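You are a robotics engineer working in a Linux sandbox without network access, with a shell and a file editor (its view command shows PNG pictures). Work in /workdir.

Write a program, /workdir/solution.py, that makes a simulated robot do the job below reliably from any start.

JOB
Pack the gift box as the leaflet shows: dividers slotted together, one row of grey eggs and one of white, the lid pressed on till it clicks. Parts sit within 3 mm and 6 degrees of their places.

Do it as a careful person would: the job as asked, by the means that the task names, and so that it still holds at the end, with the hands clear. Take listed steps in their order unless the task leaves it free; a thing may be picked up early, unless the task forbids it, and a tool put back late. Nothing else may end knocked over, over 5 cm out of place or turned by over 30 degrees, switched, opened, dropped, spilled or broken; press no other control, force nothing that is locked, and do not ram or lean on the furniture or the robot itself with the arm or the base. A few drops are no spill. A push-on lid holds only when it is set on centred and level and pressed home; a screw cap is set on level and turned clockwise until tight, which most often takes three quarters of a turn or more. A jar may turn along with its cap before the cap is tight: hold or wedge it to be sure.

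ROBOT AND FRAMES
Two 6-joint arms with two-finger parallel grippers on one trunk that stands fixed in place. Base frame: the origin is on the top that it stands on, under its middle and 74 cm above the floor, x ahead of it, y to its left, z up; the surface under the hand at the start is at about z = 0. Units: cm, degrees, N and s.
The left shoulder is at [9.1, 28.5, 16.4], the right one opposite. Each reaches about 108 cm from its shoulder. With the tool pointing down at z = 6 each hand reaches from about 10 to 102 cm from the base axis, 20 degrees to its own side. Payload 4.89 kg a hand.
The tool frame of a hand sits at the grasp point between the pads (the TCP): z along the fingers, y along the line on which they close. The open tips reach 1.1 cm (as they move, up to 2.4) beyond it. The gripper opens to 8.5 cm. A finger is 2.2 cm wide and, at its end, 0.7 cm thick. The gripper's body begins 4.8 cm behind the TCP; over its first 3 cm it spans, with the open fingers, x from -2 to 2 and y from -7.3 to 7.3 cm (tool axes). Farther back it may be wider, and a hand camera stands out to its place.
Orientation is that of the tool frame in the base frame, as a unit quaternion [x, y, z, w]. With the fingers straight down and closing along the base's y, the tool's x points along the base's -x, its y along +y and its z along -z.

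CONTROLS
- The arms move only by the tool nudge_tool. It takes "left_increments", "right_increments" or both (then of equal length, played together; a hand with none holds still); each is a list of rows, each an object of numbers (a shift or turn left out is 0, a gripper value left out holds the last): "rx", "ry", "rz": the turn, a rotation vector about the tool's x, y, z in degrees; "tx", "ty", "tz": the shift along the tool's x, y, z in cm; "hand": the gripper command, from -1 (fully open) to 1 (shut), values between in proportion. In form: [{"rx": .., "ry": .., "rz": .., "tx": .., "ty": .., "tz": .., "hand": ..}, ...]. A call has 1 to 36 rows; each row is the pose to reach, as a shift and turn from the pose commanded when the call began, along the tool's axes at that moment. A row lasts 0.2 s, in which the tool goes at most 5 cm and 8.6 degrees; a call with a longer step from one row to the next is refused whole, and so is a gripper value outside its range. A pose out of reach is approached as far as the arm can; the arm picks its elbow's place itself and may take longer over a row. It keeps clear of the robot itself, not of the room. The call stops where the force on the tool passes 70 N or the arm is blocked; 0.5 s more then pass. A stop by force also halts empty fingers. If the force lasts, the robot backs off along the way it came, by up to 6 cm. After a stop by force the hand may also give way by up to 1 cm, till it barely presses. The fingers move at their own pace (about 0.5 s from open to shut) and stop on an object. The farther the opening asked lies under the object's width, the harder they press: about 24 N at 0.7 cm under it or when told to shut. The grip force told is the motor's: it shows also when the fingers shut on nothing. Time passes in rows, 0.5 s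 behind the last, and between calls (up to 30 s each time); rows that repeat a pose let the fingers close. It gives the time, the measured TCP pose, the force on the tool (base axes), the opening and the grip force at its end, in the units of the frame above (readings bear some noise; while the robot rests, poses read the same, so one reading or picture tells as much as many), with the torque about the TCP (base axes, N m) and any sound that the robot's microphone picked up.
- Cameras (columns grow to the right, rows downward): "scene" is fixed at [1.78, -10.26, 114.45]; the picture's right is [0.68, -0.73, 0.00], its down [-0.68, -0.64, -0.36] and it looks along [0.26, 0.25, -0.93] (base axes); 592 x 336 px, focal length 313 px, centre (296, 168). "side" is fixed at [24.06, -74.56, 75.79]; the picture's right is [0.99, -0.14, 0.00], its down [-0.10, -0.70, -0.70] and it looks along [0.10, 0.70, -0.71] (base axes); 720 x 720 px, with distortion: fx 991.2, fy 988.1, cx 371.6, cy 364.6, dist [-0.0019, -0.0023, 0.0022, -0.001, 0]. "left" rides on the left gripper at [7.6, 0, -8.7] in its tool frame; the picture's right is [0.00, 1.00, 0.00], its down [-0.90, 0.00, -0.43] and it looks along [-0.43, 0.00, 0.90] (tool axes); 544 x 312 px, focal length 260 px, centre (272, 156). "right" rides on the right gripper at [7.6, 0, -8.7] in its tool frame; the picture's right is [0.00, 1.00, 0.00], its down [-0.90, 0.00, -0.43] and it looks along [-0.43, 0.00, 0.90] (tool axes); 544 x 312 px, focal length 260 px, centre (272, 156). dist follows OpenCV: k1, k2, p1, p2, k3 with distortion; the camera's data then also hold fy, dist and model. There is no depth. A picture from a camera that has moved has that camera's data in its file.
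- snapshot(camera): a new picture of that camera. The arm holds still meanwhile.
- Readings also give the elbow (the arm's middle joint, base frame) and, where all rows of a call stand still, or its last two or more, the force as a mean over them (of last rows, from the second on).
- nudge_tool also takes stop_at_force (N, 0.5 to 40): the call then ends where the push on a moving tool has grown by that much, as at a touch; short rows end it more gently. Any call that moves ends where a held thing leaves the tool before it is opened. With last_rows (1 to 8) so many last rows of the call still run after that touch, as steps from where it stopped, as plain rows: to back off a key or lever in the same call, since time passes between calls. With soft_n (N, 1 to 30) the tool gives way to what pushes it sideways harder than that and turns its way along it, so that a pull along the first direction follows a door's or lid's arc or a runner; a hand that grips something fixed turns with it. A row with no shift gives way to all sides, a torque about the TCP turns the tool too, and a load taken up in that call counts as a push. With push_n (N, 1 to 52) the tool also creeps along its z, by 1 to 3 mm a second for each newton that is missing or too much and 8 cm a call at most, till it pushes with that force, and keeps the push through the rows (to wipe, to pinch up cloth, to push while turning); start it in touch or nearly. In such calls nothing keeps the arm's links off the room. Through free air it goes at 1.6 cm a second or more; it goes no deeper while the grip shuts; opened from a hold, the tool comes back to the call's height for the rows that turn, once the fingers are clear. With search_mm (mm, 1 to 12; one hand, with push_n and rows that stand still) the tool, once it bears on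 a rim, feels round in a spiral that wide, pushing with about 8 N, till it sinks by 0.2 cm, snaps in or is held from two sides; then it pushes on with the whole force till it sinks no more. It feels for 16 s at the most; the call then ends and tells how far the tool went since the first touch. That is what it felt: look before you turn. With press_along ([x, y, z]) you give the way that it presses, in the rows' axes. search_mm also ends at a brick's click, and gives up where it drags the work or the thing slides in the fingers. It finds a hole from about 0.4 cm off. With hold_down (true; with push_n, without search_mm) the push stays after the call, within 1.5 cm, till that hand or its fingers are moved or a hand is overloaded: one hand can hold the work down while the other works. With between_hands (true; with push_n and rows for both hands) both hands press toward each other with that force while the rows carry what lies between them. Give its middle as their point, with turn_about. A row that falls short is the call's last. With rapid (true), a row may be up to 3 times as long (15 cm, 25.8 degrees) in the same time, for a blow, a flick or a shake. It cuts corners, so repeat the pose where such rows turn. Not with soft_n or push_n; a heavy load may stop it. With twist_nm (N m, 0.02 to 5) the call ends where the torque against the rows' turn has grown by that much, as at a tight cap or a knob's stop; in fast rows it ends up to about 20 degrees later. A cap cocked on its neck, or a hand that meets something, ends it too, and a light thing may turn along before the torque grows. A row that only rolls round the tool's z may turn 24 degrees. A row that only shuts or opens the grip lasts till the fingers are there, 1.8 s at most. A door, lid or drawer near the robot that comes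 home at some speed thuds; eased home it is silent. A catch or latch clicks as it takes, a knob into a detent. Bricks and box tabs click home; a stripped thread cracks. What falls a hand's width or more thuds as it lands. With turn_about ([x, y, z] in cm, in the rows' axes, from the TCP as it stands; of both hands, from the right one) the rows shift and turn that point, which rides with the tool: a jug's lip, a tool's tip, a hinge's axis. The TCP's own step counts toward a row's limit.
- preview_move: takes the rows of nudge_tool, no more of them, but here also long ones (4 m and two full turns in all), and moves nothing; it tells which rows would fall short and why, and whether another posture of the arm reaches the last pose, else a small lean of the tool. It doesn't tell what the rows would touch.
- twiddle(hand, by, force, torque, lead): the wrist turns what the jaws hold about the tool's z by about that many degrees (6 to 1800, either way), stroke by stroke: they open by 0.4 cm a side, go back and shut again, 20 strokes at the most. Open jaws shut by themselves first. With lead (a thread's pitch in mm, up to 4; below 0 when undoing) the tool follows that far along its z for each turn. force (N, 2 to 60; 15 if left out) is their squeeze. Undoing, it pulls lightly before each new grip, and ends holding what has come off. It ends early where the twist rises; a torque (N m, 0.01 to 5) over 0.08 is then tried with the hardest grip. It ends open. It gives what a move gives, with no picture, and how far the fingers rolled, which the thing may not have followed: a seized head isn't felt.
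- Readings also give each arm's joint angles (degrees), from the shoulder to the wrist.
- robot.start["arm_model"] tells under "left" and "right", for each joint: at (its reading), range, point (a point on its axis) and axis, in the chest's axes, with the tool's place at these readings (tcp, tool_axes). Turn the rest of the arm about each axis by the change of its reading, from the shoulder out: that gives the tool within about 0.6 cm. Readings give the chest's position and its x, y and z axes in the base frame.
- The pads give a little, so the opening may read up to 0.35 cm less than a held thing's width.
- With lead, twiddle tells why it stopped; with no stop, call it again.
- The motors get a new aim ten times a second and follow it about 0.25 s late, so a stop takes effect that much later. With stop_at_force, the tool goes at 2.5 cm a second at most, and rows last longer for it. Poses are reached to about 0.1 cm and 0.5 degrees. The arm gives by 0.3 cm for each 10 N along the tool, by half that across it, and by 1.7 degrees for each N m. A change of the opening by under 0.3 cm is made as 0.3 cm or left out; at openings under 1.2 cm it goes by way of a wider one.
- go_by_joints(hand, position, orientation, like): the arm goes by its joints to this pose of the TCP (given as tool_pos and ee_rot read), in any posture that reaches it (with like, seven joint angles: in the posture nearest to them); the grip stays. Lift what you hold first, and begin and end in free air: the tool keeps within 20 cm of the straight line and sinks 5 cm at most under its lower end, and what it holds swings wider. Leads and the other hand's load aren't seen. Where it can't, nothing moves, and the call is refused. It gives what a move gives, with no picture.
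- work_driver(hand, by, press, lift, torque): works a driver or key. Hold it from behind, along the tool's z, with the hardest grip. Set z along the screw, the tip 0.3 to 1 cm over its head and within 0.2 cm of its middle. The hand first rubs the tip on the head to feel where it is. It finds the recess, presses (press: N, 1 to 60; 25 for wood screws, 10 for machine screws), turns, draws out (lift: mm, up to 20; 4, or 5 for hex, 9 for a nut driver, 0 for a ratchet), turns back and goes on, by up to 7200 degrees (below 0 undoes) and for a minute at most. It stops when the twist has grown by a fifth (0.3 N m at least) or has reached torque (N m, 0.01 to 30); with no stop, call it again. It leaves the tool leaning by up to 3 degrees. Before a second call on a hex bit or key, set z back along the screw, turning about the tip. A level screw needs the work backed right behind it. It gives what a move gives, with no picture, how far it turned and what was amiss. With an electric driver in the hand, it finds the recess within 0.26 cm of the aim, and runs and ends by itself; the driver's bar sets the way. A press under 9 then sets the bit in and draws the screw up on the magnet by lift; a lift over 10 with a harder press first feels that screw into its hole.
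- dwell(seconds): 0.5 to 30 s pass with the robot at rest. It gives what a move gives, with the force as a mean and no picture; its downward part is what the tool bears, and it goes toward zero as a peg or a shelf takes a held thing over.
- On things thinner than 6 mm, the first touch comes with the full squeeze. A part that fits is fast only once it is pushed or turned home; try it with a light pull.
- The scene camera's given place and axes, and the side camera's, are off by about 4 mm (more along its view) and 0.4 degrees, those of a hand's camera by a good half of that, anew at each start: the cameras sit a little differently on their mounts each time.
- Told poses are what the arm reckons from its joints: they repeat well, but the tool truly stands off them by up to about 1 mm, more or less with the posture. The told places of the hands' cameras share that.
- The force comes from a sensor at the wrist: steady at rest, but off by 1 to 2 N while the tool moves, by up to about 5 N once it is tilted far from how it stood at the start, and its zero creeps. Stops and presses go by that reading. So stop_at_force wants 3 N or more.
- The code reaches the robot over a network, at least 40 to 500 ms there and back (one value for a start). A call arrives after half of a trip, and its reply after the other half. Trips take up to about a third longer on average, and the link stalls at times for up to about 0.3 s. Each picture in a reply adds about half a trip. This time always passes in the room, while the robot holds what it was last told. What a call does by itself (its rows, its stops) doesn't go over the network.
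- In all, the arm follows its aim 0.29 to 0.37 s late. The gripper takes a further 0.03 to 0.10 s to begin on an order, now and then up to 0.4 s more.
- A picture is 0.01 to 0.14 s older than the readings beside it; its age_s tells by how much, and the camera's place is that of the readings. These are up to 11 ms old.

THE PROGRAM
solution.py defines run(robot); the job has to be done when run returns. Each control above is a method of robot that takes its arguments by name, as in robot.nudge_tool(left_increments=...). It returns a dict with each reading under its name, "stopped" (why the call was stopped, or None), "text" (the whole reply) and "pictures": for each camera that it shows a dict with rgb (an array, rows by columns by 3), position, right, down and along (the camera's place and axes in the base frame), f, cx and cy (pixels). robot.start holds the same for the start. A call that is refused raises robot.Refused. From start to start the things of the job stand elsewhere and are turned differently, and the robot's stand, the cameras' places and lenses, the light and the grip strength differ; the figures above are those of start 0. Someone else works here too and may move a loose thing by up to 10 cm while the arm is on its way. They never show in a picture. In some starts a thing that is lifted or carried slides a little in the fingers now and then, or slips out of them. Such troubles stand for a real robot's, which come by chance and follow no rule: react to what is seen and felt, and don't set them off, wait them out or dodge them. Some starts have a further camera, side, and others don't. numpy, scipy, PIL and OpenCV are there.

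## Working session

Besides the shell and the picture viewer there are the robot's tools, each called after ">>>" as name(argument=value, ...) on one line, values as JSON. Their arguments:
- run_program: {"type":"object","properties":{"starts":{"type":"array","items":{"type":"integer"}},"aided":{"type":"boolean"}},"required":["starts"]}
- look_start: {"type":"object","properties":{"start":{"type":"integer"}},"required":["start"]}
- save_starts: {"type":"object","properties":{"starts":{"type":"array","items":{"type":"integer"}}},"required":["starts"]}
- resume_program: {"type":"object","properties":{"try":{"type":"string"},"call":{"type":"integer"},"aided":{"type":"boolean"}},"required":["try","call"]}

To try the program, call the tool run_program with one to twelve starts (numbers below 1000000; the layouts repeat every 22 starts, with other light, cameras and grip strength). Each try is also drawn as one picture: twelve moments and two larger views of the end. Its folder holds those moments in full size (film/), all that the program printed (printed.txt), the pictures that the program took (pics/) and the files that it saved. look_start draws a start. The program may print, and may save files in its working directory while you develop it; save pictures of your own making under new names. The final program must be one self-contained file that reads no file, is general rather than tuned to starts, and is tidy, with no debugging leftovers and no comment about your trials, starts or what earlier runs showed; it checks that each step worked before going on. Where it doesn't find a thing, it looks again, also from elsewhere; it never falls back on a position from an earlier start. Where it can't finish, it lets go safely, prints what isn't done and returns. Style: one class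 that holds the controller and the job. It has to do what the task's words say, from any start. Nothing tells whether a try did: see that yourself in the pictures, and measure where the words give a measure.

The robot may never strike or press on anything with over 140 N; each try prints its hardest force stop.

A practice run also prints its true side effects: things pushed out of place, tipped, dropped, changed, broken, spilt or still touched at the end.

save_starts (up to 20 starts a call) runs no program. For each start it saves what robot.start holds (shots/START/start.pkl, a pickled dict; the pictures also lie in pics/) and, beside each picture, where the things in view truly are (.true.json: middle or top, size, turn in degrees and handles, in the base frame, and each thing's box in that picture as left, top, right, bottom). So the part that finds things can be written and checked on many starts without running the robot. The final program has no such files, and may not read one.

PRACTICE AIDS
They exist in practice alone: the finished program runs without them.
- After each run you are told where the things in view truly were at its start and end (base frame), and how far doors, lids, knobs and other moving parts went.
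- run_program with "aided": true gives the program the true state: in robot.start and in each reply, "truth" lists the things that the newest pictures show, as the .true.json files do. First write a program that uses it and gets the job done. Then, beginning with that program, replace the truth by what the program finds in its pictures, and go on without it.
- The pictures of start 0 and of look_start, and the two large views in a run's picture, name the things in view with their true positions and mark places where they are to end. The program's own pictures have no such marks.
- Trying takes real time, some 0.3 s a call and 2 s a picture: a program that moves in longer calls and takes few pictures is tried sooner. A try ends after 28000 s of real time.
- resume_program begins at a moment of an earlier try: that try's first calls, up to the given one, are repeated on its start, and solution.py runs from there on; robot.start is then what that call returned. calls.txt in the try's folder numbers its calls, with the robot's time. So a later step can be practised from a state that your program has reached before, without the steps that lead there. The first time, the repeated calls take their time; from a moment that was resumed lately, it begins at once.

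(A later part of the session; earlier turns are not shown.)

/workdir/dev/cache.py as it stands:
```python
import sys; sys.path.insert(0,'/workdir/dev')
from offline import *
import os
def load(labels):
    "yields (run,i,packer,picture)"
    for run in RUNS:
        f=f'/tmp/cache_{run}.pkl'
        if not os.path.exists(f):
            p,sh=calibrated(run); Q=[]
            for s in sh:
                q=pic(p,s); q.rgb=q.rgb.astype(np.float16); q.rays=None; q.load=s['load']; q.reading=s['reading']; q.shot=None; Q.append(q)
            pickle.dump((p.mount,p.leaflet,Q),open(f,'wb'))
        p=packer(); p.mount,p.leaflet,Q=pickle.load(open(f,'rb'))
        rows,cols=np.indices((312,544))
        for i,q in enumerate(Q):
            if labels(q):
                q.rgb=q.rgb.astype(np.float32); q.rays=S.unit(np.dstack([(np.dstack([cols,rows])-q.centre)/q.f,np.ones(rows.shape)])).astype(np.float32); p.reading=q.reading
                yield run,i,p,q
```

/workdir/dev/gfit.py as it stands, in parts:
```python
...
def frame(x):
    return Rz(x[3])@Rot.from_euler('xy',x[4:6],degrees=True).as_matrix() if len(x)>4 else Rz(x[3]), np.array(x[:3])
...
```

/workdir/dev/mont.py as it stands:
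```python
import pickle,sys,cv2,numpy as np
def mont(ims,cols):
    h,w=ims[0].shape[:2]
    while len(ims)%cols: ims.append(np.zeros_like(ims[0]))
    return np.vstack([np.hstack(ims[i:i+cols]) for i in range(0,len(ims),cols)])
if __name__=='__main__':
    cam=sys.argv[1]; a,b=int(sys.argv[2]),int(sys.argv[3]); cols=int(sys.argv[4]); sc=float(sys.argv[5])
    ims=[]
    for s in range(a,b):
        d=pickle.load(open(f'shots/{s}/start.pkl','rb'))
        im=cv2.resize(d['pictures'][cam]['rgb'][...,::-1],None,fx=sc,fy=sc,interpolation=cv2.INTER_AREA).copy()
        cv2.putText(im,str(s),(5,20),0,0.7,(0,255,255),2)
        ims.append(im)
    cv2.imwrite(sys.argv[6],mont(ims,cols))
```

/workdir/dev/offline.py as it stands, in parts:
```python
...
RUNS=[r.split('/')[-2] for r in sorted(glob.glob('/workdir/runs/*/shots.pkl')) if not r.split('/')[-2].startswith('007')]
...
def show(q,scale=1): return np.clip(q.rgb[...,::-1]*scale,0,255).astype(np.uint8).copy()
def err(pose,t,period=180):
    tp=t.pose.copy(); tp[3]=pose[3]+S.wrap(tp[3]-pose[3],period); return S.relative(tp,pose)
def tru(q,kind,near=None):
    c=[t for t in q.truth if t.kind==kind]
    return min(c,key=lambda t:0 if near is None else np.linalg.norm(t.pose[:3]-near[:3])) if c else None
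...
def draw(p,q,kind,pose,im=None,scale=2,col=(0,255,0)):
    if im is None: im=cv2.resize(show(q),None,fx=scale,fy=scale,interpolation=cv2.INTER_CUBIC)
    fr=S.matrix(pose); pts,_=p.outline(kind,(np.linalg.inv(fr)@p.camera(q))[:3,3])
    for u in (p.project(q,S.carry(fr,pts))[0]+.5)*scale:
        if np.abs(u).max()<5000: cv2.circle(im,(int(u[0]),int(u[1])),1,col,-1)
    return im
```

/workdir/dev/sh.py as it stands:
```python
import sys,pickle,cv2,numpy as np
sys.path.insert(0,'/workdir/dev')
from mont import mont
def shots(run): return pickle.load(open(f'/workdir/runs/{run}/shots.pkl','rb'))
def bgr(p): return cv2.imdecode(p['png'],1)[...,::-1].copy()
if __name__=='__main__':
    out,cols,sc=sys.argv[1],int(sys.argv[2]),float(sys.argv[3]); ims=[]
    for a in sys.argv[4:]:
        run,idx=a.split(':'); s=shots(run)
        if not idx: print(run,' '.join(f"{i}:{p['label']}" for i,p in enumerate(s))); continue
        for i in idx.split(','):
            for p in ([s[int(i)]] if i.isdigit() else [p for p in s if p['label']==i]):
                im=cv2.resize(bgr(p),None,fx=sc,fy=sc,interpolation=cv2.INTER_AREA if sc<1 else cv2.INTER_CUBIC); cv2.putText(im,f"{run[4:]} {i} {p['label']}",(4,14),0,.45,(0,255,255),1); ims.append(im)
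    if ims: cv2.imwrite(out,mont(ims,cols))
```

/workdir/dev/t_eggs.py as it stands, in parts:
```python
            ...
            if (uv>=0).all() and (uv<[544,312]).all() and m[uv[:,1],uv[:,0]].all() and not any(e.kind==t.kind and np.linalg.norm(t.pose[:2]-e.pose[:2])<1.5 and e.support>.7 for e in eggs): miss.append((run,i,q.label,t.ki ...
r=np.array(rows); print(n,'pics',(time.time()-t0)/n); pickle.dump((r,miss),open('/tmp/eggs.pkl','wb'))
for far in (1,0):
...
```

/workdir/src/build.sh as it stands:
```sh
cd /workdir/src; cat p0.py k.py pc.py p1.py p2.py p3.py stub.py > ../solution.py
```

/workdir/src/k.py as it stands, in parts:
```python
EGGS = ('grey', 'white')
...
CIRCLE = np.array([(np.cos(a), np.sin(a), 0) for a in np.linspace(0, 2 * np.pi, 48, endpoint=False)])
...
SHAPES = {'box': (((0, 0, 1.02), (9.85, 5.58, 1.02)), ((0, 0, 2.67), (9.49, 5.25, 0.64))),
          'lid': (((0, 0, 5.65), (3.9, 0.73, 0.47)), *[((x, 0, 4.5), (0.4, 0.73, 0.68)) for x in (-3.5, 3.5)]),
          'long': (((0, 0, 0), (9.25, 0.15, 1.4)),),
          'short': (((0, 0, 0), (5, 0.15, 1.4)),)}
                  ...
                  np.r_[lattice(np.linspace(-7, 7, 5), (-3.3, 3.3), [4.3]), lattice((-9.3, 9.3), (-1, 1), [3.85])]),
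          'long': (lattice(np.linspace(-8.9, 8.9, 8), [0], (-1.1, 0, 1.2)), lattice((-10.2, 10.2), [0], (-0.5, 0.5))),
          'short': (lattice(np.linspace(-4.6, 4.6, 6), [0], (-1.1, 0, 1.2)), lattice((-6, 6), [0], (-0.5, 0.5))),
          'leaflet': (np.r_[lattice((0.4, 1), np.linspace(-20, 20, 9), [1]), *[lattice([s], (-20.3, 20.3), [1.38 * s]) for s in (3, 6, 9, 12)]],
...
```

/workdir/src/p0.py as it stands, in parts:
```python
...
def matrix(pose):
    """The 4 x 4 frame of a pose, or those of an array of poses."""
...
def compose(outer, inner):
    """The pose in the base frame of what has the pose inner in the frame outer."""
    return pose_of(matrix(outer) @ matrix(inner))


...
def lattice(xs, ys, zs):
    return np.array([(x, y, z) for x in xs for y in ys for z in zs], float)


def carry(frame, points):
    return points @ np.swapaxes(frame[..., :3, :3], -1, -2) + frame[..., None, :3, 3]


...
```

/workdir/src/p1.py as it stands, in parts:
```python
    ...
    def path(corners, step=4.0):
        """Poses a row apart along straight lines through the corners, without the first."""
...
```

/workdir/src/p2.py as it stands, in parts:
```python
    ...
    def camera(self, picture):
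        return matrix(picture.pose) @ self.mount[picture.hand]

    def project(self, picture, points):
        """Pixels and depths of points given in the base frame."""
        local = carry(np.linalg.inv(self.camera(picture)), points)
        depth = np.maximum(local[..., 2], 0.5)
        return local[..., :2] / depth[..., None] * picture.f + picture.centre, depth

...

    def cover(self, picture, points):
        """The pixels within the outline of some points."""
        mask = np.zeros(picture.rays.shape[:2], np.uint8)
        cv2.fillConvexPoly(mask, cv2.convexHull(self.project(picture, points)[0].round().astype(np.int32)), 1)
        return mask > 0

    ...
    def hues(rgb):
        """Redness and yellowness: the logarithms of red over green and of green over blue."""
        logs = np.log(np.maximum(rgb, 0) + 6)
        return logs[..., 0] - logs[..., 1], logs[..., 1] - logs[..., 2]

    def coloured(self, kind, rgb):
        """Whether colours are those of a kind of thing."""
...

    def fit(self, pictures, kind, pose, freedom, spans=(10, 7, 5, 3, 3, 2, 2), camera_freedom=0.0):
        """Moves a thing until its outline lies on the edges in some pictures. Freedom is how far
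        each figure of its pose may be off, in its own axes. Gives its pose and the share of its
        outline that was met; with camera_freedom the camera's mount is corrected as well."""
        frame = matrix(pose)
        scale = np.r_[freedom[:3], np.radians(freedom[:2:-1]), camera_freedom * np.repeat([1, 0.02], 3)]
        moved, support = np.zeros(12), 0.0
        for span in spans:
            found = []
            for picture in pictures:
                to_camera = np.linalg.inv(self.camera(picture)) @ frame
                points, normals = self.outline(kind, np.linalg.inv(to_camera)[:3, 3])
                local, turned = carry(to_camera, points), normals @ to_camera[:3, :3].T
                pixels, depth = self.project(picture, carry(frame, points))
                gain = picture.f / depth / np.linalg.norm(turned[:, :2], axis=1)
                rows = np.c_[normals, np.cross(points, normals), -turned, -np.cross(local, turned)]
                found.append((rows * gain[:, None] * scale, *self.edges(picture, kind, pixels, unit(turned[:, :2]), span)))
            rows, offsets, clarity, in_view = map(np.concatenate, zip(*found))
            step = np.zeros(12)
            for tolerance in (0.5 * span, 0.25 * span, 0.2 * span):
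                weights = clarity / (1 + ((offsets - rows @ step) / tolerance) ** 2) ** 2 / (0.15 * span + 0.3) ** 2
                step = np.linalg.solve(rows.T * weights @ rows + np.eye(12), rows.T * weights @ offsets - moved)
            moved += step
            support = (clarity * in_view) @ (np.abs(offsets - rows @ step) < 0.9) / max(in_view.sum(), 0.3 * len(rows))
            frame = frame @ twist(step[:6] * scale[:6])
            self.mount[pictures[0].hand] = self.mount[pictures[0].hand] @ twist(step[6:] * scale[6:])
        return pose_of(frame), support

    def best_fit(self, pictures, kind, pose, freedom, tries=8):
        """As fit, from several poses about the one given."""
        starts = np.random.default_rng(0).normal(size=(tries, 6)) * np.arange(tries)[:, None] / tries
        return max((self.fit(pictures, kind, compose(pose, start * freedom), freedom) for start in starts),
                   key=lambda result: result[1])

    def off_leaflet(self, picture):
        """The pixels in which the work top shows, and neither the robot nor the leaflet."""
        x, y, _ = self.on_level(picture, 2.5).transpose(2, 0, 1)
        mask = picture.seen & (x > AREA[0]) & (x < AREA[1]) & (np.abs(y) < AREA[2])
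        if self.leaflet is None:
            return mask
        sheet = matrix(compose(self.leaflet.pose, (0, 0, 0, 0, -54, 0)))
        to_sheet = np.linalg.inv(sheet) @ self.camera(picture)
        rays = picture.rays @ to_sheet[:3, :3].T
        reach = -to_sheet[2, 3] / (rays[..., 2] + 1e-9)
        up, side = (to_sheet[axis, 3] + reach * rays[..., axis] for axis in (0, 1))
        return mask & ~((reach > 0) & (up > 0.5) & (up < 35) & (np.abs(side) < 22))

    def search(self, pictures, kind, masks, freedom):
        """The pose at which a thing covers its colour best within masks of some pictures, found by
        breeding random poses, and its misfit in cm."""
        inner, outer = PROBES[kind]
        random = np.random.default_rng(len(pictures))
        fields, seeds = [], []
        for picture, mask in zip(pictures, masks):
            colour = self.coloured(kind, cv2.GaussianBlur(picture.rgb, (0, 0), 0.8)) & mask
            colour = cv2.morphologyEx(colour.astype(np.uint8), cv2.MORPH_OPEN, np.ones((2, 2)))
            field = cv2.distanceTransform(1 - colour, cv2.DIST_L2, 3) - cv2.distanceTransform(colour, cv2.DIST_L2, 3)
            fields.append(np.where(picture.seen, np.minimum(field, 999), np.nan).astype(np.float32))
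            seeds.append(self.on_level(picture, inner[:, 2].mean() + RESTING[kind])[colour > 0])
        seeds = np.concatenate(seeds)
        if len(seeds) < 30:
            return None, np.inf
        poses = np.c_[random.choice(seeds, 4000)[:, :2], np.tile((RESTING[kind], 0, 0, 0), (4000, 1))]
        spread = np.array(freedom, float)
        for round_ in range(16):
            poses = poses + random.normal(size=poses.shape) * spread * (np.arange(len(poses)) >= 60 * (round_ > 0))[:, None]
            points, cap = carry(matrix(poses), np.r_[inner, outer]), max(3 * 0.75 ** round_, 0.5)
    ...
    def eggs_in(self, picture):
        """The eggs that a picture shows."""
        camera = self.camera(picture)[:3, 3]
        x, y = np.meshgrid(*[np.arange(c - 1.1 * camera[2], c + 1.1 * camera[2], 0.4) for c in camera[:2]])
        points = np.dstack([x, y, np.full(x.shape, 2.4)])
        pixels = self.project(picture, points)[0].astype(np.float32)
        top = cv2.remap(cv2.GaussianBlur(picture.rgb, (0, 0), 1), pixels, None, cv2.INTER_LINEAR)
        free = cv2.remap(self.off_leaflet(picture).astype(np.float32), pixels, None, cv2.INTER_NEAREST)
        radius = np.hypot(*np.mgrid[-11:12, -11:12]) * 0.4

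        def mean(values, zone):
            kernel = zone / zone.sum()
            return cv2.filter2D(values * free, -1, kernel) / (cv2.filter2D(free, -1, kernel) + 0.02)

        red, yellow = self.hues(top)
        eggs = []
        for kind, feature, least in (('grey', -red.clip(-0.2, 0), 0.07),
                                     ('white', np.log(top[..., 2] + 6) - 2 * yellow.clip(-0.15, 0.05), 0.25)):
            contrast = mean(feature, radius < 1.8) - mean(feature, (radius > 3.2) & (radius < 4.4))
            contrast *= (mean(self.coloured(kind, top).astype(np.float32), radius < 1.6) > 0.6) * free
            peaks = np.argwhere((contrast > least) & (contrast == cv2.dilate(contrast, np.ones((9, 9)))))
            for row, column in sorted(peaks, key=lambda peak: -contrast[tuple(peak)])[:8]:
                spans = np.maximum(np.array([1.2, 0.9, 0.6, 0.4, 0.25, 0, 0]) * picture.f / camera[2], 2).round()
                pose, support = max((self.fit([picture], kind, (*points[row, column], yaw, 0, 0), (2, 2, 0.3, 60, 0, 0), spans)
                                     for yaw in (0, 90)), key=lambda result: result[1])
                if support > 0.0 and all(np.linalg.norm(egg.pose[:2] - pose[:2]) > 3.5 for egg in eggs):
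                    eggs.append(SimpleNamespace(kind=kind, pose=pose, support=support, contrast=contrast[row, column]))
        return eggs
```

View /tmp/a.png

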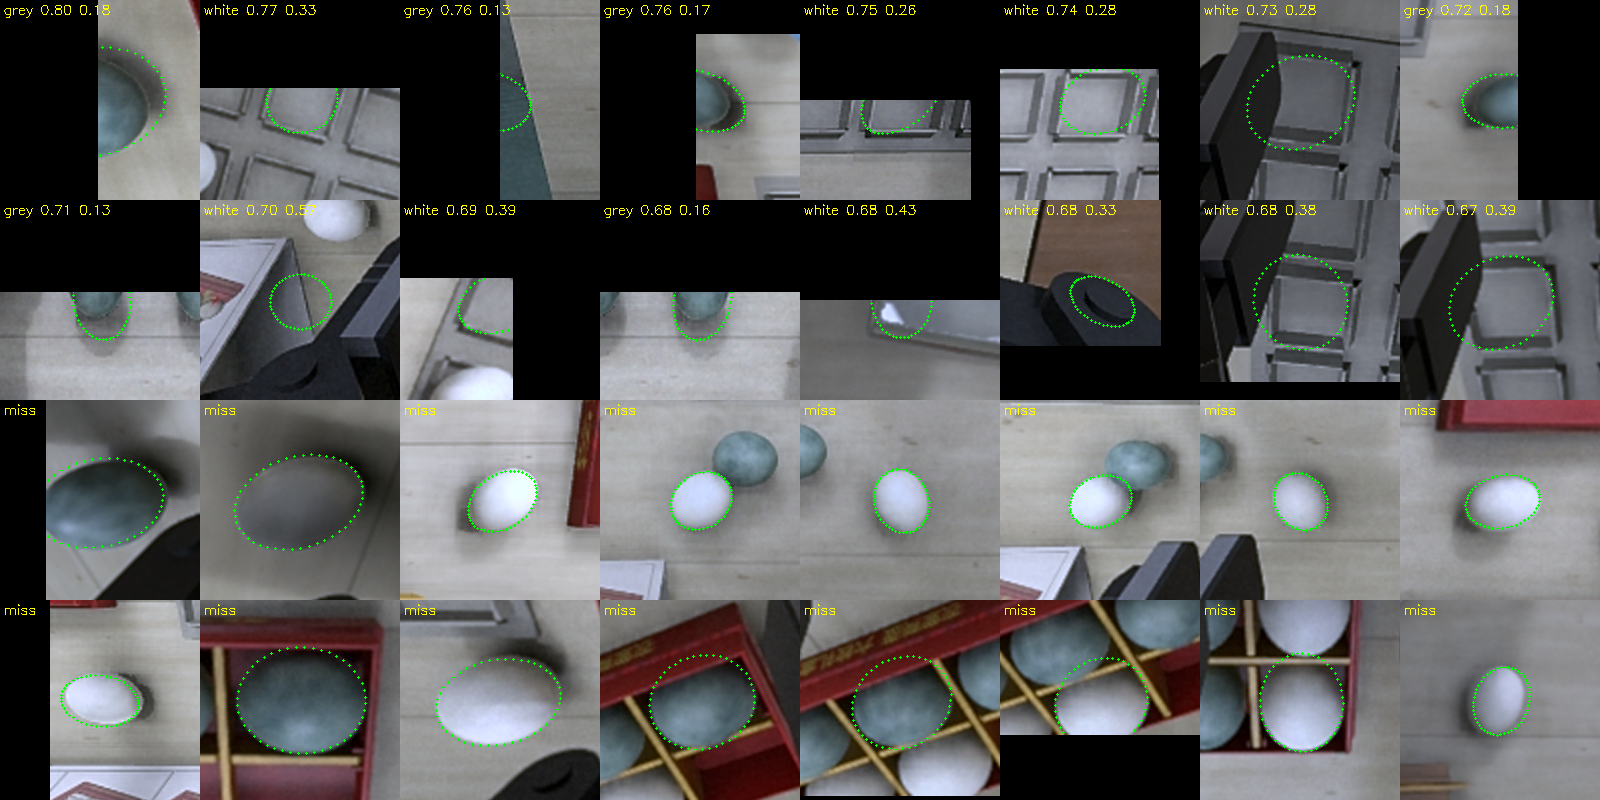

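```bash
cd /workdir; cat > /tmp/t.py <<'EOF'
import sys; sys.path.insert(0,'/workdir/dev')
from cache import *
r,miss=pickle.load(open('/tmp/eggs.pkl','rb'))
for run,i,p,q in load(lambda q:q.label=='survey' or q.label[1:] in('hover','after')):
    for m in miss:
        if m[:2]==(run,i):
            u=p.project(q,m[4][None])[0][0].astype(int); c=q.rgb[u[1]-3:u[1]+4,u[0]-3:u[0]+4].mean((0,1))
            a=r[(r[:,6]==RUNS.index(run))&(r[:,7]==i)]; a=a[np.linalg.norm(a[:,8:10]-m[4][:2],axis=1)<3]
            t=tru(q,m[3],m[4]); f,s=p.fit([q],m[3],t.pose,(.5,.5,.2,10,0,0),(3,3,2,2))
            print(run,i,q.label,m[3],m[4],c.round(),np.round(p.hues(c),2),a[:,2:6],'sup at truth %.2f'%s)
EOF
python /tmp/t.py
```

```text
008_start0 32 3hover grey [ 7.9  26.6   2.25] [58. 72. 78.] [-0.19 -0.07] [[ 1.58 -1.12  0.49  0.13]] sup at truth 0.85
008_start0 46 5hover white [21.4  45.3   2.25] [90. 92. 97.] [-0.03 -0.05] [] sup at truth 0.93
009_start1 2 survey white [ 36.   -14.     2.25] [223. 233. 264.] [-0.04 -0.12] [[ 0.39 17.83  0.65  0.77]] sup at truth 0.98
009_start1 3 survey white [43.3  21.6   2.25] [203. 217. 256.] [-0.06 -0.16] [[0.06 7.42 0.69 0.73]] sup at truth 0.69
009_start1 3 survey white [44.   34.5   2.25] [198. 210. 242.] [-0.06 -0.14] [[  0.18 -12.56   0.69   0.69]] sup at truth 0.72
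009_start1 5 survey white [43.3  21.6   2.25] [224. 236. 276.] [-0.05 -0.15] [] sup at truth 0.81
009_start1 5 survey white [44.   34.5   2.25] [198. 205. 229.] [-0.03 -0.11] [] sup at truth 0.90
009_start11 2 survey white [37.9  -9.5   2.25] [210. 219. 250.] [-0.04 -0.13] [[ 0.19 22.48  0.55  0.81]] sup at truth 0.81
009_start11 5 survey white [39.9   4.1   2.25] [205. 214. 239.] [-0.04 -0.11] [] sup at truth 0.98
009_start11 58 5after grey [ 28.8 -11.5   2.7] [69. 86. 93.] [-0.2  -0.08] [[ 0.46 20.77  0.67  0.18]] sup at truth 0.83
009_start11 58 5after white [17.1  12.2   2.25] [167. 173. 191.] [-0.03 -0.1 ] [[  1.7  -71.63   0.42   0.75]] sup at truth 0.93
009_start17 71 8hover grey [46.5 10.1  2.7] [ 91. 109. 118.] [-0.17 -0.07] [[ 0.06 -3.91  0.62  0.17]] sup at truth 0.65
009_start17 71 8hover grey [40.3 10.1  2.7] [ 86. 103. 111.] [-0.17 -0.08] [[ 0.67 -7.58  0.62  0.16]] sup at truth 0.55
009_start17 71 8hover white [40.3  4.7  2.7] [151. 154. 168.] [-0.02 -0.08] [[ 0.77 -3.12  0.59  0.64]] sup at truth 0.58
009_start17 77 8after white [34.1  4.7  2.7] [157. 165. 184.] [-0.04 -0.11] [[ 0.19 21.93  0.67  1.03]] sup at truth 0.81
009_start3 2 survey white [ 33.5  -25.     2.25] [169. 175. 200.] [-0.04 -0.13] [[  0.58 -25.68   0.47   0.68]] sup at truth 0.49
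009_start3 6 survey grey [43.3  35.4   2.25] [122. 148. 164.] [-0.18 -0.1 ] [[  0.91 -20.48   0.69   0.18]] sup at truth 0.95
009_start3 41 3after white [ 33.5  -25.     2.25] [133. 138. 151.] [-0.03 -0.09] [[  1.21 -81.14   0.27   0.76]] sup at truth 0.92
009_start3 54 5hover grey [39.4  31.2   2.25] [67. 82. 94.] [-0.2  -0.12] [[ 0.29 14.19  0.6   0.19]] sup at truth 0.33
009_start3 75 8hover grey [33.4 -6.8  2.7] [ 89. 108. 116.] [-0.19 -0.07] [[0.4  4.59 0.68 0.08]] sup at truth 0.54
009_start4 38 3after white [11.1   6.9   2.25] [183. 190. 209.] [-0.04 -0.09] [[  1.63 -87.74   0.43   0.64]] sup at truth 0.97
009_start4 77 8after grey [ 35.8 -10.    2.7] [ 92. 112. 128.] [-0.18 -0.13] [[ 0.11 -1.03  0.63  0.17]] sup at truth 0.64
009_start5 2 survey white [43.8  -9.7   2.25] [207. 215. 243.] [-0.04 -0.12] [[ 0.66 33.91  0.51  0.77]] sup at truth 0.85
009_start5 71 5after grey [ 32.  -12.8   2.7] [114. 137. 154.] [-0.18 -0.11] [[  0.79 -33.16   0.67   0.18]] sup at truth 0.85
009_start7 1 survey grey [22.   10.4   2.25] [105. 128. 145.] [-0.19 -0.12] [[ 0.63 48.36  0.68  0.18]] sup at truth 1.00
009_start7 50 5hover grey [24.5  1.1  2.7] [69. 85. 95.] [-0.19 -0.1 ] [[ 1.21 10.99  0.65  0.18]] sup at truth 0.60
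009_start8 0 survey grey [47.2  34.4   2.25] [ 78.  95. 104.] [-0.19 -0.08] [[ 0.8  66.77  0.61  0.17]] sup at truth 0.99
009_start8 2 survey white [44.2   2.7   2.25] [184. 191. 217.] [-0.04 -0.12] [[  0.58 -41.01   0.57   0.75]] sup at truth 0.87
009_start8 3 survey grey [36.6 45.1  2.7] [127. 152. 171.] [-0.17 -0.12] [[ 0.55 44.32  0.58  0.17]] sup at truth 0.92
009_start8 5 survey grey [36.5 29.8  2.7] [ 75.  92. 103.] [-0.19 -0.11] [[ 0.47 36.55  0.69  0.18]] sup at truth 0.79
009_start8 5 survey white [39.3  18.1   2.25] [196. 203. 232.] [-0.03 -0.13] [[  0.14 -48.1    0.54   0.84]] sup at truth 0.71
009_start8 6 survey grey [36.5 29.8  2.7] [119. 145. 165.] [-0.19 -0.12] [[  0.73 -87.57   0.54   0.17]] sup at truth 0.79
009_start8 17 0after grey [36.5 29.8  2.7] [ 86. 108. 117.] [-0.21 -0.08] [] sup at truth 0.82
```

```bash
cd /workdir; python - <<'EOF'
s=open('src/p2.py').read()
s=s.replace("def fit(self, pictures, kind, pose, freedom, spans=(10, 7, 5, 3, 3, 2, 2), camera_freedom=0.0):","def fit(self, pictures, kind, pose, freedom, reach=0.6, camera_freedom=0.0):")
s=s.replace('''        for span in spans:
            found = []''','''        distance = min(np.linalg.norm(self.camera(picture)[:3, 3] - frame[:3, 3]) for picture in pictures)
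        for span in np.r_[np.geomspace(np.clip(reach * pictures[0].f / distance, 3, 24), 2, 6).round(), 2]:
            found = []''')
a=s.index("        red, yellow = self.hues(top)")
s=s[:a]+'''        red, yellow = self.hues(top)
        eggs = []
        for kind, feature, least in (('grey', -red.clip(-0.2, 0), 0.07),
                                     ('white', np.log(top[..., 2] + 6) - 2 * yellow.clip(-0.15, 0.05), 0.3)):
            contrast = mean(feature, radius < 1.8) - mean(feature, (radius > 3.2) & (radius < 4.4))
            contrast *= (mean(self.coloured(kind, top).astype(np.float32), radius < 1.6) > 0.6) * free
            peaks = np.argwhere((contrast > least) & (contrast == cv2.dilate(contrast, np.ones((9, 9)))))
            for row, column in sorted(peaks, key=lambda peak: -contrast[tuple(peak)])[:8]:
                pose, support = self.best_fit([picture], kind, (*points[row, column], 0, 0, 0), (0.9, 0.9, 0.25, 70, 0, 0))
                if (support > 0.0 and self.share(picture, pose[:3] + 2.3 * CIRCLE, picture.seen) > 0.8
                        and self.share(picture, pose[:3] + 1.3 * CIRCLE, self.coloured(kind, picture.rgb)) > 0.5
                        and all(np.linalg.norm(egg.pose[:2] - pose[:2]) > 3.5 for egg in eggs if egg.support > .75)):
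                    eggs.append(SimpleNamespace(kind=kind, pose=pose, support=support, contrast=contrast[row, column]))
        return eggs
'''
s=s.replace("def best_fit(self, pictures, kind, pose, freedom, tries=8):","def best_fit(self, pictures, kind, pose, freedom, tries=12):")
s=s.replace('''    def cover(self, picture, points):''','''    def share(self, picture, points, mask):
        """The share of some points that a picture shows within a mask."""
        pixels = self.project(picture, points)[0].astype(np.float32)
        return cv2.remap(mask.astype(np.uint8), pixels[None], None, cv2.INTER_NEAREST).mean()

    def cover(self, picture, points):''')
open('src/p2.py','w').write(s)
EOF
sh src/build.sh; python dev/t_eggs.py
```

```text
137 pics 0.34778913094179476
far 1 white 0 true 79 err [0.2  0.53 0.93] yaw [ 1.94 51.02 83.09] sup [0.64 0.7  0.81 0.95] con [0.16 0.16 0.18] | false 16 sup [0.42 0.49 0.59 0.67]
far 1 white 1 true 104 err [0.24 0.6  1.07] yaw [ 3.64 61.51 84.92] sup [0.49 0.53 0.63 0.92] con [0.58 0.66 0.78] | false 81 sup [0.43 0.51 0.63 0.73]
far 0 white 0 true 83 err [0.19 0.9  1.3 ] yaw [ 3.15 43.36 84.3 ] sup [0.48 0.52 0.61 0.81] con [0.12 0.16 0.18] | false 1 sup [0.6 0.6 0.6 0.6]
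far 0 white 1 true 62 err [0.23 1.05 1.44] yaw [ 2.62 57.82 89.16] sup [0.31 0.39 0.53 0.85] con [0.67 0.7  0.91] | false 46 sup [0.4  0.48 0.58 0.66]
102
('008_start0', 0, 'survey', 'white', array([44.7 ,  5.4 ,  2.25]), array([371, 130]))
('008_start0', 2, 'survey', 'white', array([44.7 ,  5.4 ,  2.25]), array([524, 152]))
('008_start0', 4, 'survey', 'grey', array([45.5 , 26.6 ,  2.25]), array([347, 237]))
('008_start0', 32, '3hover', 'grey', array([ 7.9 , 26.6 ,  2.25]), array([ 46, 257]))
('008_start0', 32, '3hover', 'white', array([21.4 , 45.3 ,  2.25]), array([120,  72]))
('008_start0', 46, '5hover', 'white', array([21.4 , 45.3 ,  2.25]), array([ 36, 209]))
('008_start0', 52, '5after', 'grey', array([26.3,  5.7,  2.7]), array([250, 138]))
('008_start0', 52, '5after', 'white', array([16.9 , 16.  ,  2.25]), array([382, 183]))
```

View /tmp/a.png

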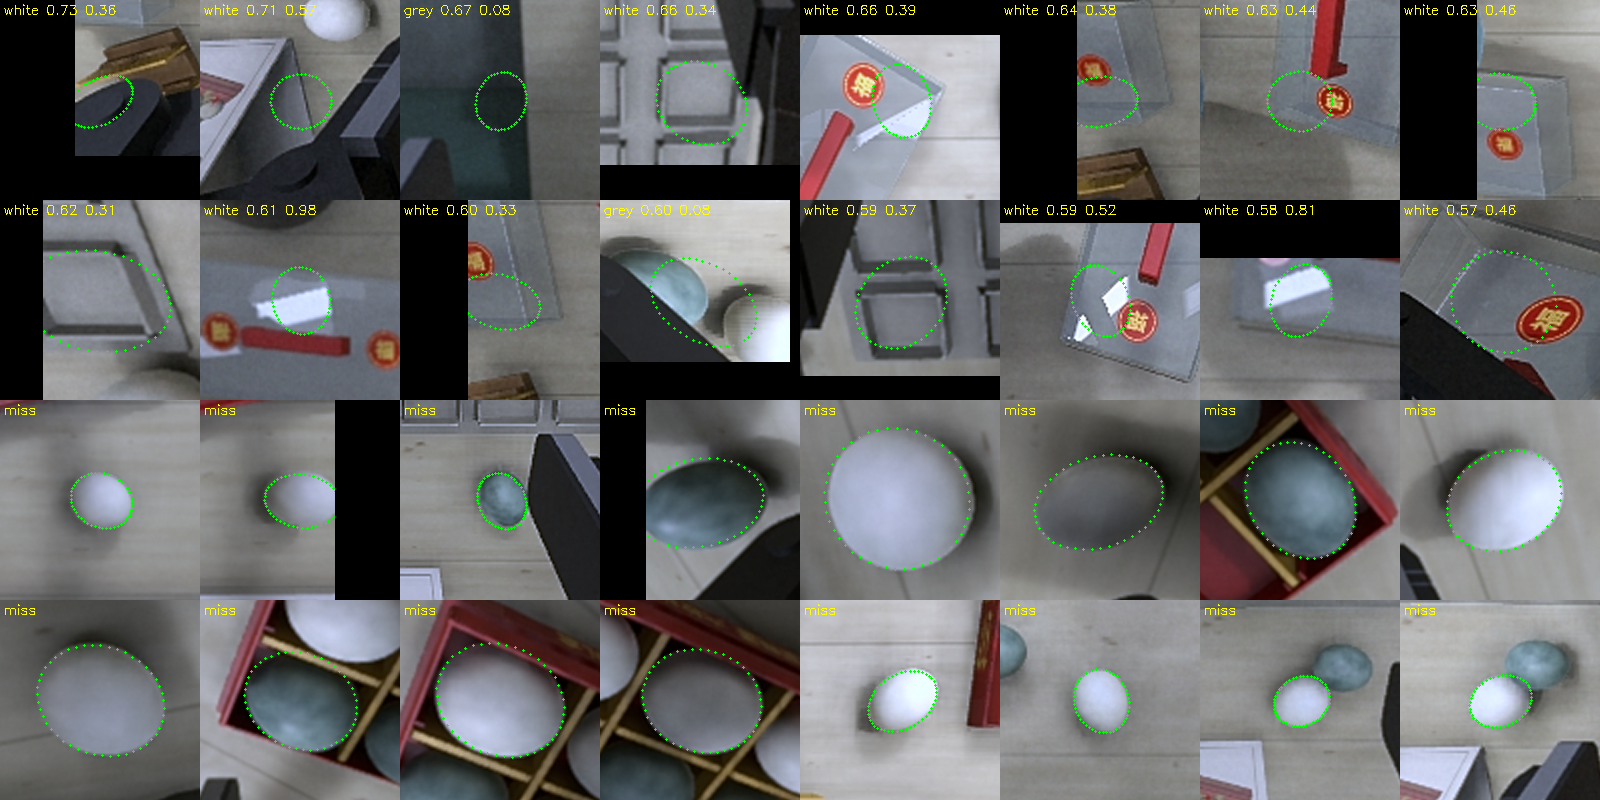

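```bash
cd /workdir; python - <<'EOF'
s=open('src/p2.py').read()
a=s.index("    def best_fit("); b=s.index("    def off_leaflet(")
s=s[:a]+'''    def best_fit(self, pictures, kind, pose, freedom, tries=12):
        """As fit, but tries again and again from poses spread about the best one so far."""
        best = self.fit(pictures, kind, pose, freedom, 1.2)
        for k in range(1, tries):
            if best[1] < 0.96:
                shake = (2 * (k * np.sqrt([2, 3, 7, 5, 11, 13]) % 1) - 1) * freedom
                trial = self.fit(pictures, kind, compose(best[0] if k % 2 else pose, shake), freedom, (1.2, 0.5, 0.8)[k % 3])
                best = max(best, trial, key=lambda result: result[1])
        return best

'''+s[b:]
s=s.replace("(0.9, 0.9, 0.25, 70, 0, 0))","(0.6, 0.6, 0.2, 90, 0, 0))")
open('src/p2.py','w').write(s)
EOF
sh src/build.sh; python dev/t_eggs.py | head -6
```

```text
137 pics 0.30402225821557705
far 1 white 0 true 79 err [0.19 0.45 0.73] yaw [ 1.77 11.98 65.04] sup [0.67 0.77 0.91 0.98] con [0.16 0.16 0.18] | false 18 sup [0.47 0.53 0.57 0.67]
far 1 white 1 true 104 err [0.17 0.5  0.73] yaw [ 1.79  6.52 75.96] sup [0.61 0.73 0.89 0.96] con [0.58 0.66 0.78] | false 80 sup [0.44 0.52 0.61 0.74]
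far 0 white 0 true 83 err [0.11 0.38 0.78] yaw [ 1.24  8.34 12.32] sup [0.66 0.7  0.82 0.92] con [0.12 0.16 0.18] | false 1 sup [0.51 0.51 0.51 0.51]
far 0 white 1 true 63 err [0.13 0.41 1.05] yaw [ 1.19  3.92 51.68] sup [0.39 0.58 0.9  0.97] con [0.67 0.7  0.91] | false 53 sup [0.39 0.48 0.61 0.76]
25
```

```bash
cd /workdir; cat > /tmp/t.py <<'EOF'
import sys; sys.path.insert(0,'/workdir/dev')
from cache import *
r,miss=pickle.load(open('/tmp/eggs.pkl','rb')); ims=[]
def crop(p,q,pose,kind,txt):
    u=(p.project(q,pose[None,:3])[0][0]*2).astype(int).clip(0,(1087,623))+100; im=cv2.copyMakeBorder(draw(p,q,kind,pose),100,100,100,100,0)[u[1]-100:u[1]+100,u[0]-100:u[0]+100].copy(); cv2.putText(im,txt,(3,14),0,.45,(0,255,255),1); return im
b=r[(r[:,2]<1.5)&((abs(r[:,3])>10)|(r[:,4]<.75))]
for run,i,p,q in load(lambda q:q.label=='survey' or q.label[1:] in('hover','after')):
    for a in b[(b[:,6]==RUNS.index(run))&(b[:,7]==i)]:
        kind=S.EGGS[int(a[1])]; t=tru(q,kind,a[8:11]); f,s=p.fit([q],kind,t.pose,(.5,.5,.2,10,0,0),.3)
        ims.append(crop(p,q,np.r_[a[8:11],t.pose[3]+a[3],0,0],kind,'%s %.0f %.2f/%.2f'%(run[4:],a[3],a[4],s)))
print(len(ims)); cv2.imwrite('/tmp/a.png',mont(ims[:40],8))
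EOF
python /tmp/t.py
```

```text
32
```

View /tmp/a.png

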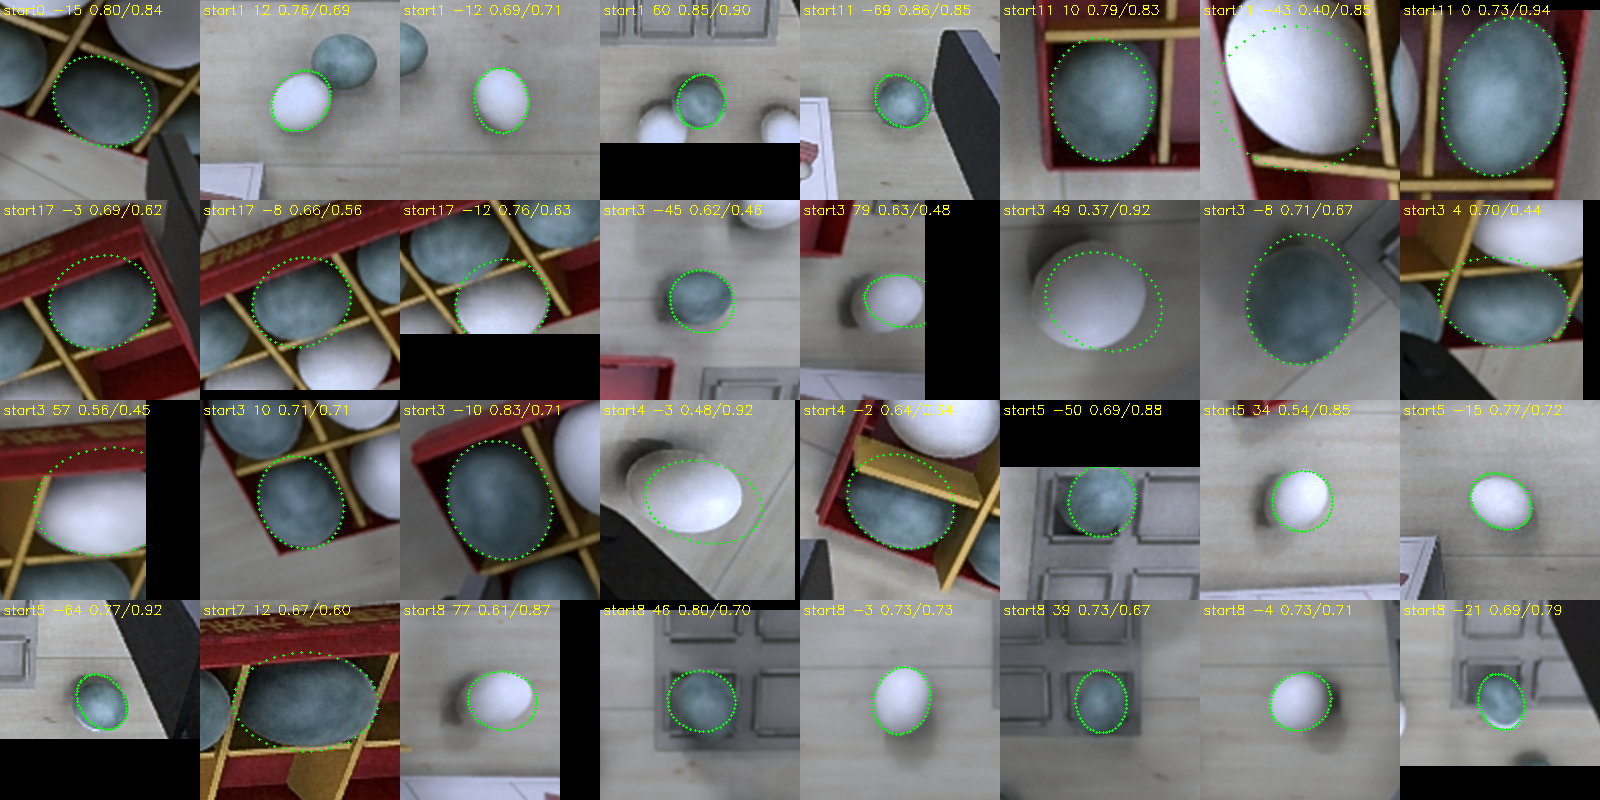

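```bash
cd /workdir; python - <<'EOF'
s=open('src/p2.py').read()
s=s.replace("fields.append(np.where(picture.seen, np.minimum","fields.append(np.where(mask, np.minimum")
s=s.replace("0.8)) & mask\n","0.8)) & picture.seen\n")
s=s.replace("RESTING[kind])[colour > 0])","RESTING[kind])[(colour > 0) & mask])")
s=s.replace("""                if (support > 0.0 and self""","""                if (support > 0.72 and self""")
s=s.replace("for egg in eggs if egg.support > .75)):","for egg in eggs)):")
s=s.replace("yellow.clip(-0.15, 0.05), 0.3)):","yellow.clip(-0.15, 0.05), 0.45)):")
open('src/p2.py','w').write(s)
s=open('src/k.py').read()
s=s.replace("""'long': (lattice(np.linspace(-8.9, 8.9, 8), [0], (-1.1, 0, 1.2)), lattice((-10.2, 10.2), [0], (-0.5, 0.5))),""",
"""'long': (lattice(np.linspace(-8.9, 8.9, 8), [0], (-1.1, 0, 1.1)),
                   np.r_[lattice((-10, 10), [0], (-1, 0, 1)), lattice((-7, 0, 7), [0], (-2, 2))]),""")
s=s.replace("""'short': (lattice(np.linspace(-4.6, 4.6, 6), [0], (-1.1, 0, 1.2)), lattice((-6, 6), [0], (-0.5, 0.5))),""",
"""'short': (lattice(np.linspace(-4.6, 4.6, 6), [0], (-1.1, 0, 1.1)),
                    np.r_[lattice((-5.7, 5.7), [0], (-1, 0, 1)), lattice((-4, 0, 4), [0], (-2, 2))]),""")
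open('src/k.py','w').write(s)
EOF
sh src/build.sh; cat > dev/t_div.py <<'EOF'
import sys; sys.path.insert(0,'/workdir/dev')
from cache import *
import itertools
ims=[]
for run,g in itertools.groupby(load(lambda q:q.label=='survey'),key=lambda a:a[0]):
    g=list(g); p=g[0][2]; Q=[a[3] for a in g]; T=[t for q in Q for t in q.truth]
    M=[p.off_leaflet(q) for q in Q]
    for kind in('box','lid'):
        t=[t for t in T if t.kind==kind][0]
        M=[m&~p.cover(q,S.carry(S.matrix(t.pose),S.lattice((-10.3,10.3),(-6,6),(0,4)))) for m,q in zip(M,Q)]
    im=None
    for kind in('long','short','short'):
        t0=time.time(); pose,m=p.search(Q,kind,M,(2,2,1,90,5,60)); f,s=p.best_fit(Q,kind,pose,(.4,.3,.4,2,2,10),4)
        t=min([t for t in T if t.kind==kind],key=lambda t:np.linalg.norm(t.pose[:3]-f[:3]))
        print(run,kind,err(pose,t),'%.2f'%m,'fit',err(f,t),'%.2f'%s,'%.1fs'%(time.time()-t0))
        M=[m&~p.cover(q,S.carry(S.matrix(f),S.lattice(np.array((-1,1))*(S.SHAPES[kind][0][1][0]+.5),(-.5,.5),(-1.7,1.7)))) for m,q in zip(M,Q)]
EOF
python dev/t_div.py
```

```text
008_start0 long [ 0.35 -0.41 -0.08 -1.31  1.76 15.17] 0.12 fit [ 0.23 -0.27 -0.11 -0.25 -1.12  1.95] 0.70 0.5s
008_start0 short [ 0.12 -0.37  0.22 -0.01  0.07 18.35] 0.12 fit [ 0.21 -0.22 -0.02 -0.1   0.04  4.79] 0.70 0.4s
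008_start0 short [ 0.23 -0.38  0.39  0.99 -6.68 19.09] 0.13 fit [ 0.24 -0.06  0.42 -0.05 -1.77  4.8 ] 0.65 0.4s
009_start1 long [-0.19  0.17  0.11  0.06 -0.88 -9.79] 0.12 fit [-0.07  0.03 -0.06  0.5   0.58 -2.67] 0.80 0.5s
009_start1 short [ -0.39   0.15   0.03  -1.03  -7.01 -14.28] 0.13 fit [-0.08 -0.    0.04  0.29 -0.72 -7.41] 0.75 0.4s
009_start1 short [ -0.43   0.12   0.17  -1.8    0.48 -16.82] 0.15 fit [ 0.03 -0.03  0.23  0.15  4.42  3.05] 0.81 0.4s
009_start11 long [ -0.08   0.2    0.55  -0.52  -1.42 -15.65] 0.14 fit [ 0.13  0.05  0.57 -0.27 -1.09  2.44] 0.80 0.5s
009_start11 short [ 0.25 -0.19  0.52 -2.79  1.33 19.21] 0.17 fit [-0.1  -0.01  0.84 -0.64  1.27  0.44] 0.66 0.4s
009_start11 short [ -0.21   0.35  -0.73  -2.41   7.76 -14.35] 0.18 fit [-0.03  0.03  0.15 -0.22  6.12  5.88] 0.63 0.4s
009_start17 long [ -0.41   0.38   0.17   0.13  -1.07 169.35] 0.12 fit [ -0.18   0.14  -0.03   0.28  -1.34 174.93] 0.76 0.5s
009_start17 short [ 0.32 -0.29  0.12 -1.08  6.49 18.21] 0.13 fit [ 0.09 -0.02 -0.11  0.2   3.4  12.71] 0.59 0.4s
009_start17 short [ 0.28 -0.27  0.15 -1.29  8.91 18.77] 0.13 fit [ 0.1   0.1  -0.22  0.18  3.82 18.65] 0.57 0.4s
009_start3 long [-0.14 -0.41 -0.3  -0.13  4.05  8.47] 0.13 fit [-0.39 -0.19 -0.22  0.19  0.56  0.24] 0.75 0.5s
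009_start3 short [  0.17   0.39  -0.01  -1.1   -2.66 168.49] 0.14 fit [  0.29   0.12   0.25  -0.13  -2.65 178.38] 0.71 0.4s
009_start3 short [-0.12 -0.37 -0.18 -1.53 -4.03 14.63] 0.16 fit [-0.53 -0.08  0.2  -0.2   3.67  5.42] 0.62 0.4s
009_start4 long [ -0.11   0.25   0.22   0.37  -0.54 -10.51] 0.13 fit [ 0.13  0.04  0.15  0.13 -0.67 -0.5 ] 0.78 0.5s
009_start4 short [ 0.35 -0.33  0.26 -1.26  5.53 13.38] 0.13 fit [-0.    0.    0.58 -0.38  3.72  1.94] 0.72 0.4s
009_start4 short [ -0.39   0.25   0.61  -0.47  -1.78 -15.39] 0.13 fit [-0.11  0.1   0.53  0.29 -3.42 -0.55] 0.68 0.4s
009_start5 long [ 0.2  -0.17  0.28 -0.33  2.33  9.28] 0.15 fit [ 0.08 -0.04  0.2  -0.65  2.55  2.31] 0.75 0.4s
009_start5 short [  0.66  -0.24  -0.42  -1.11 -10.68  12.6 ] 0.16 fit [ 0.08  0.07  0.85 -0.32 -4.44  3.63] 0.71 0.4s
009_start5 short [ -0.39   0.3    0.06  -1.51  -7.59 165.59] 0.17 fit [  -0.29   -0.04    1.      0.17   -7.23 -179.25] 0.76 0.4s
009_start7 long [ 0.41 -0.27 -0.07 -0.39  3.39 11.85] 0.13 fit [ 0.21 -0.04  0.13  0.28 -0.34 -0.99] 0.78 0.5s
009_start7 short [   0.15    0.03    1.05   -0.66   -2.93 -169.52] 0.15 fit [   0.12    0.09    0.46    0.17   -3.41 -176.58] 0.77 0.4s
009_start7 short [-0.    0.07  1.13 -1.16 -3.12 14.4 ] 0.16 fit [0.11 0.14 0.4  0.34 0.29 7.3 ] 0.67 0.4s
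009_start8 long [ -0.18   0.38   0.17   0.19   1.01 -13.11] 0.11 fit [ 0.07  0.13  0.16 -0.04  1.03 -1.68] 0.76 0.4s
009_start8 short [ -0.21   0.37   0.18  -2.33  -3.5  -16.97] 0.13 fit [ 0.04  0.11  0.21 -0.13 -0.99 -6.14] 0.78 0.4s
009_start8 short [ 0.22 -0.33 -0.16 -1.76  6.81 15.36] 0.14 fit [ 0.03 -0.03  0.31  0.14  3.71  9.13] 0.58 0.4s
```

```bash
cd /workdir; cat > /tmp/t.py <<'EOF'
import sys; sys.path.insert(0,'/workdir/dev')
from offline import *
s=shots('008_start0'); z=lambda i,x,y,w=130,h=100:cv2.resize(np.clip(bgr(s[i])[y:y+h,x:x+w]*1.6,0,255).astype(np.uint8),None,fx=4,fy=4,interpolation=cv2.INTER_CUBIC)
cv2.imwrite('/tmp/a.png',mont([z(15,207,10),z(16,207,10),z(7,130,130),z(22,207,10),z(23,207,10),z(24,207,30)],3))
EOF
python /tmp/t.py
```

```text
(no output)
```

View /tmp/a.png

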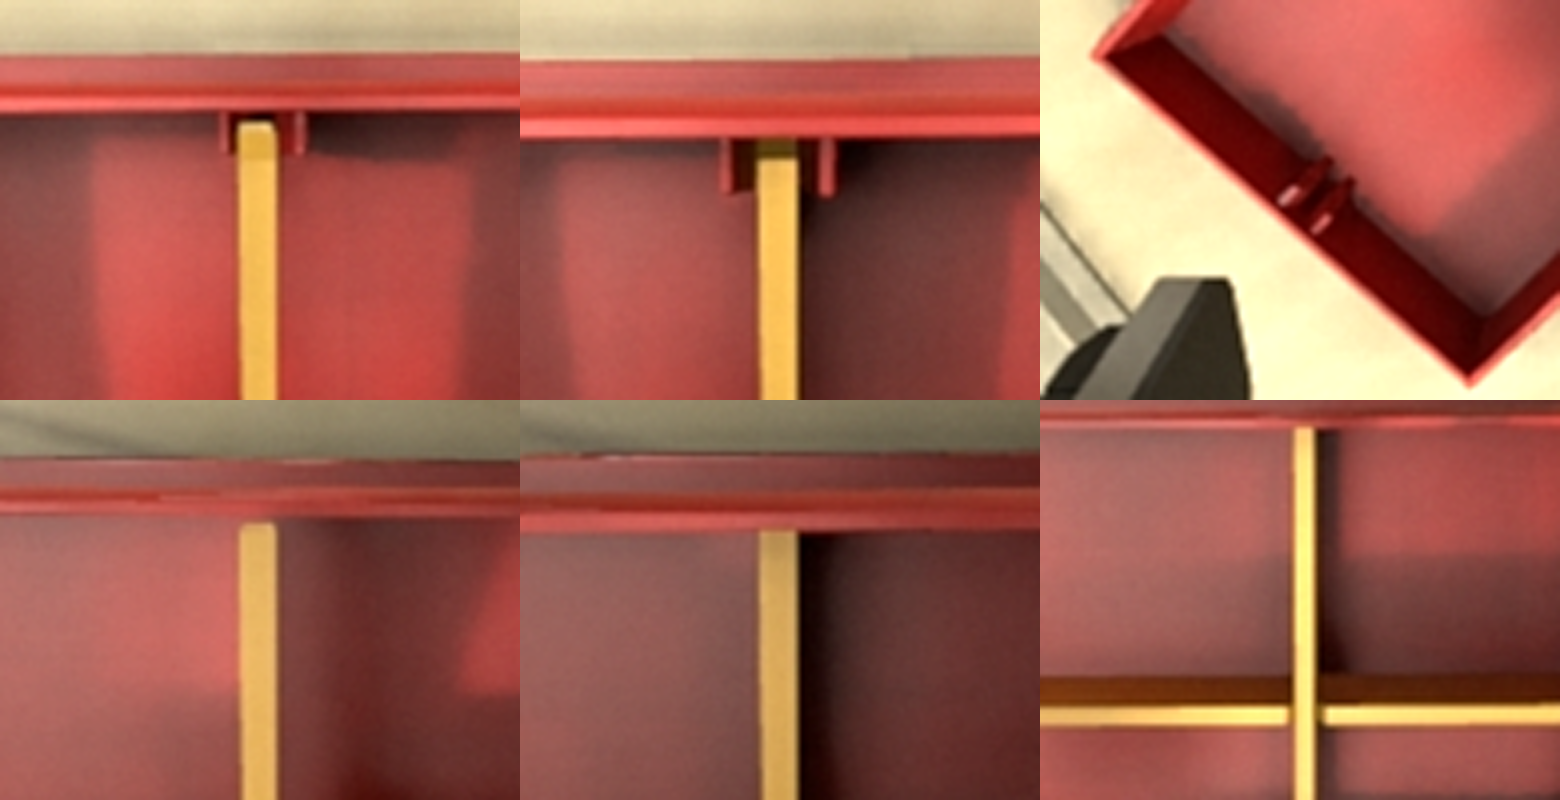

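```bash
cd /workdir; cat > /tmp/t.py <<'EOF'
import sys; sys.path.insert(0,'/workdir/dev')
from cache import *
ims=[]
for run,i,p,q in load(lambda q:q.label in('9over','9near','9after')):
    if run in('008_start0','009_start4','009_start8'):
        ims.append(show(q)); 
        if q.label=='9near': r=p.hues(cv2.GaussianBlur(q.rgb,(0,0),1))[0]; ims.append(cv2.cvtColor(np.clip((r+.15)*500,0,255).astype(np.uint8),cv2.COLOR_GRAY2BGR))
cv2.imwrite('/tmp/a.png',mont([i[:,72:472] for i in ims],4))
EOF
python /tmp/t.py
```

```text
(no output)
```

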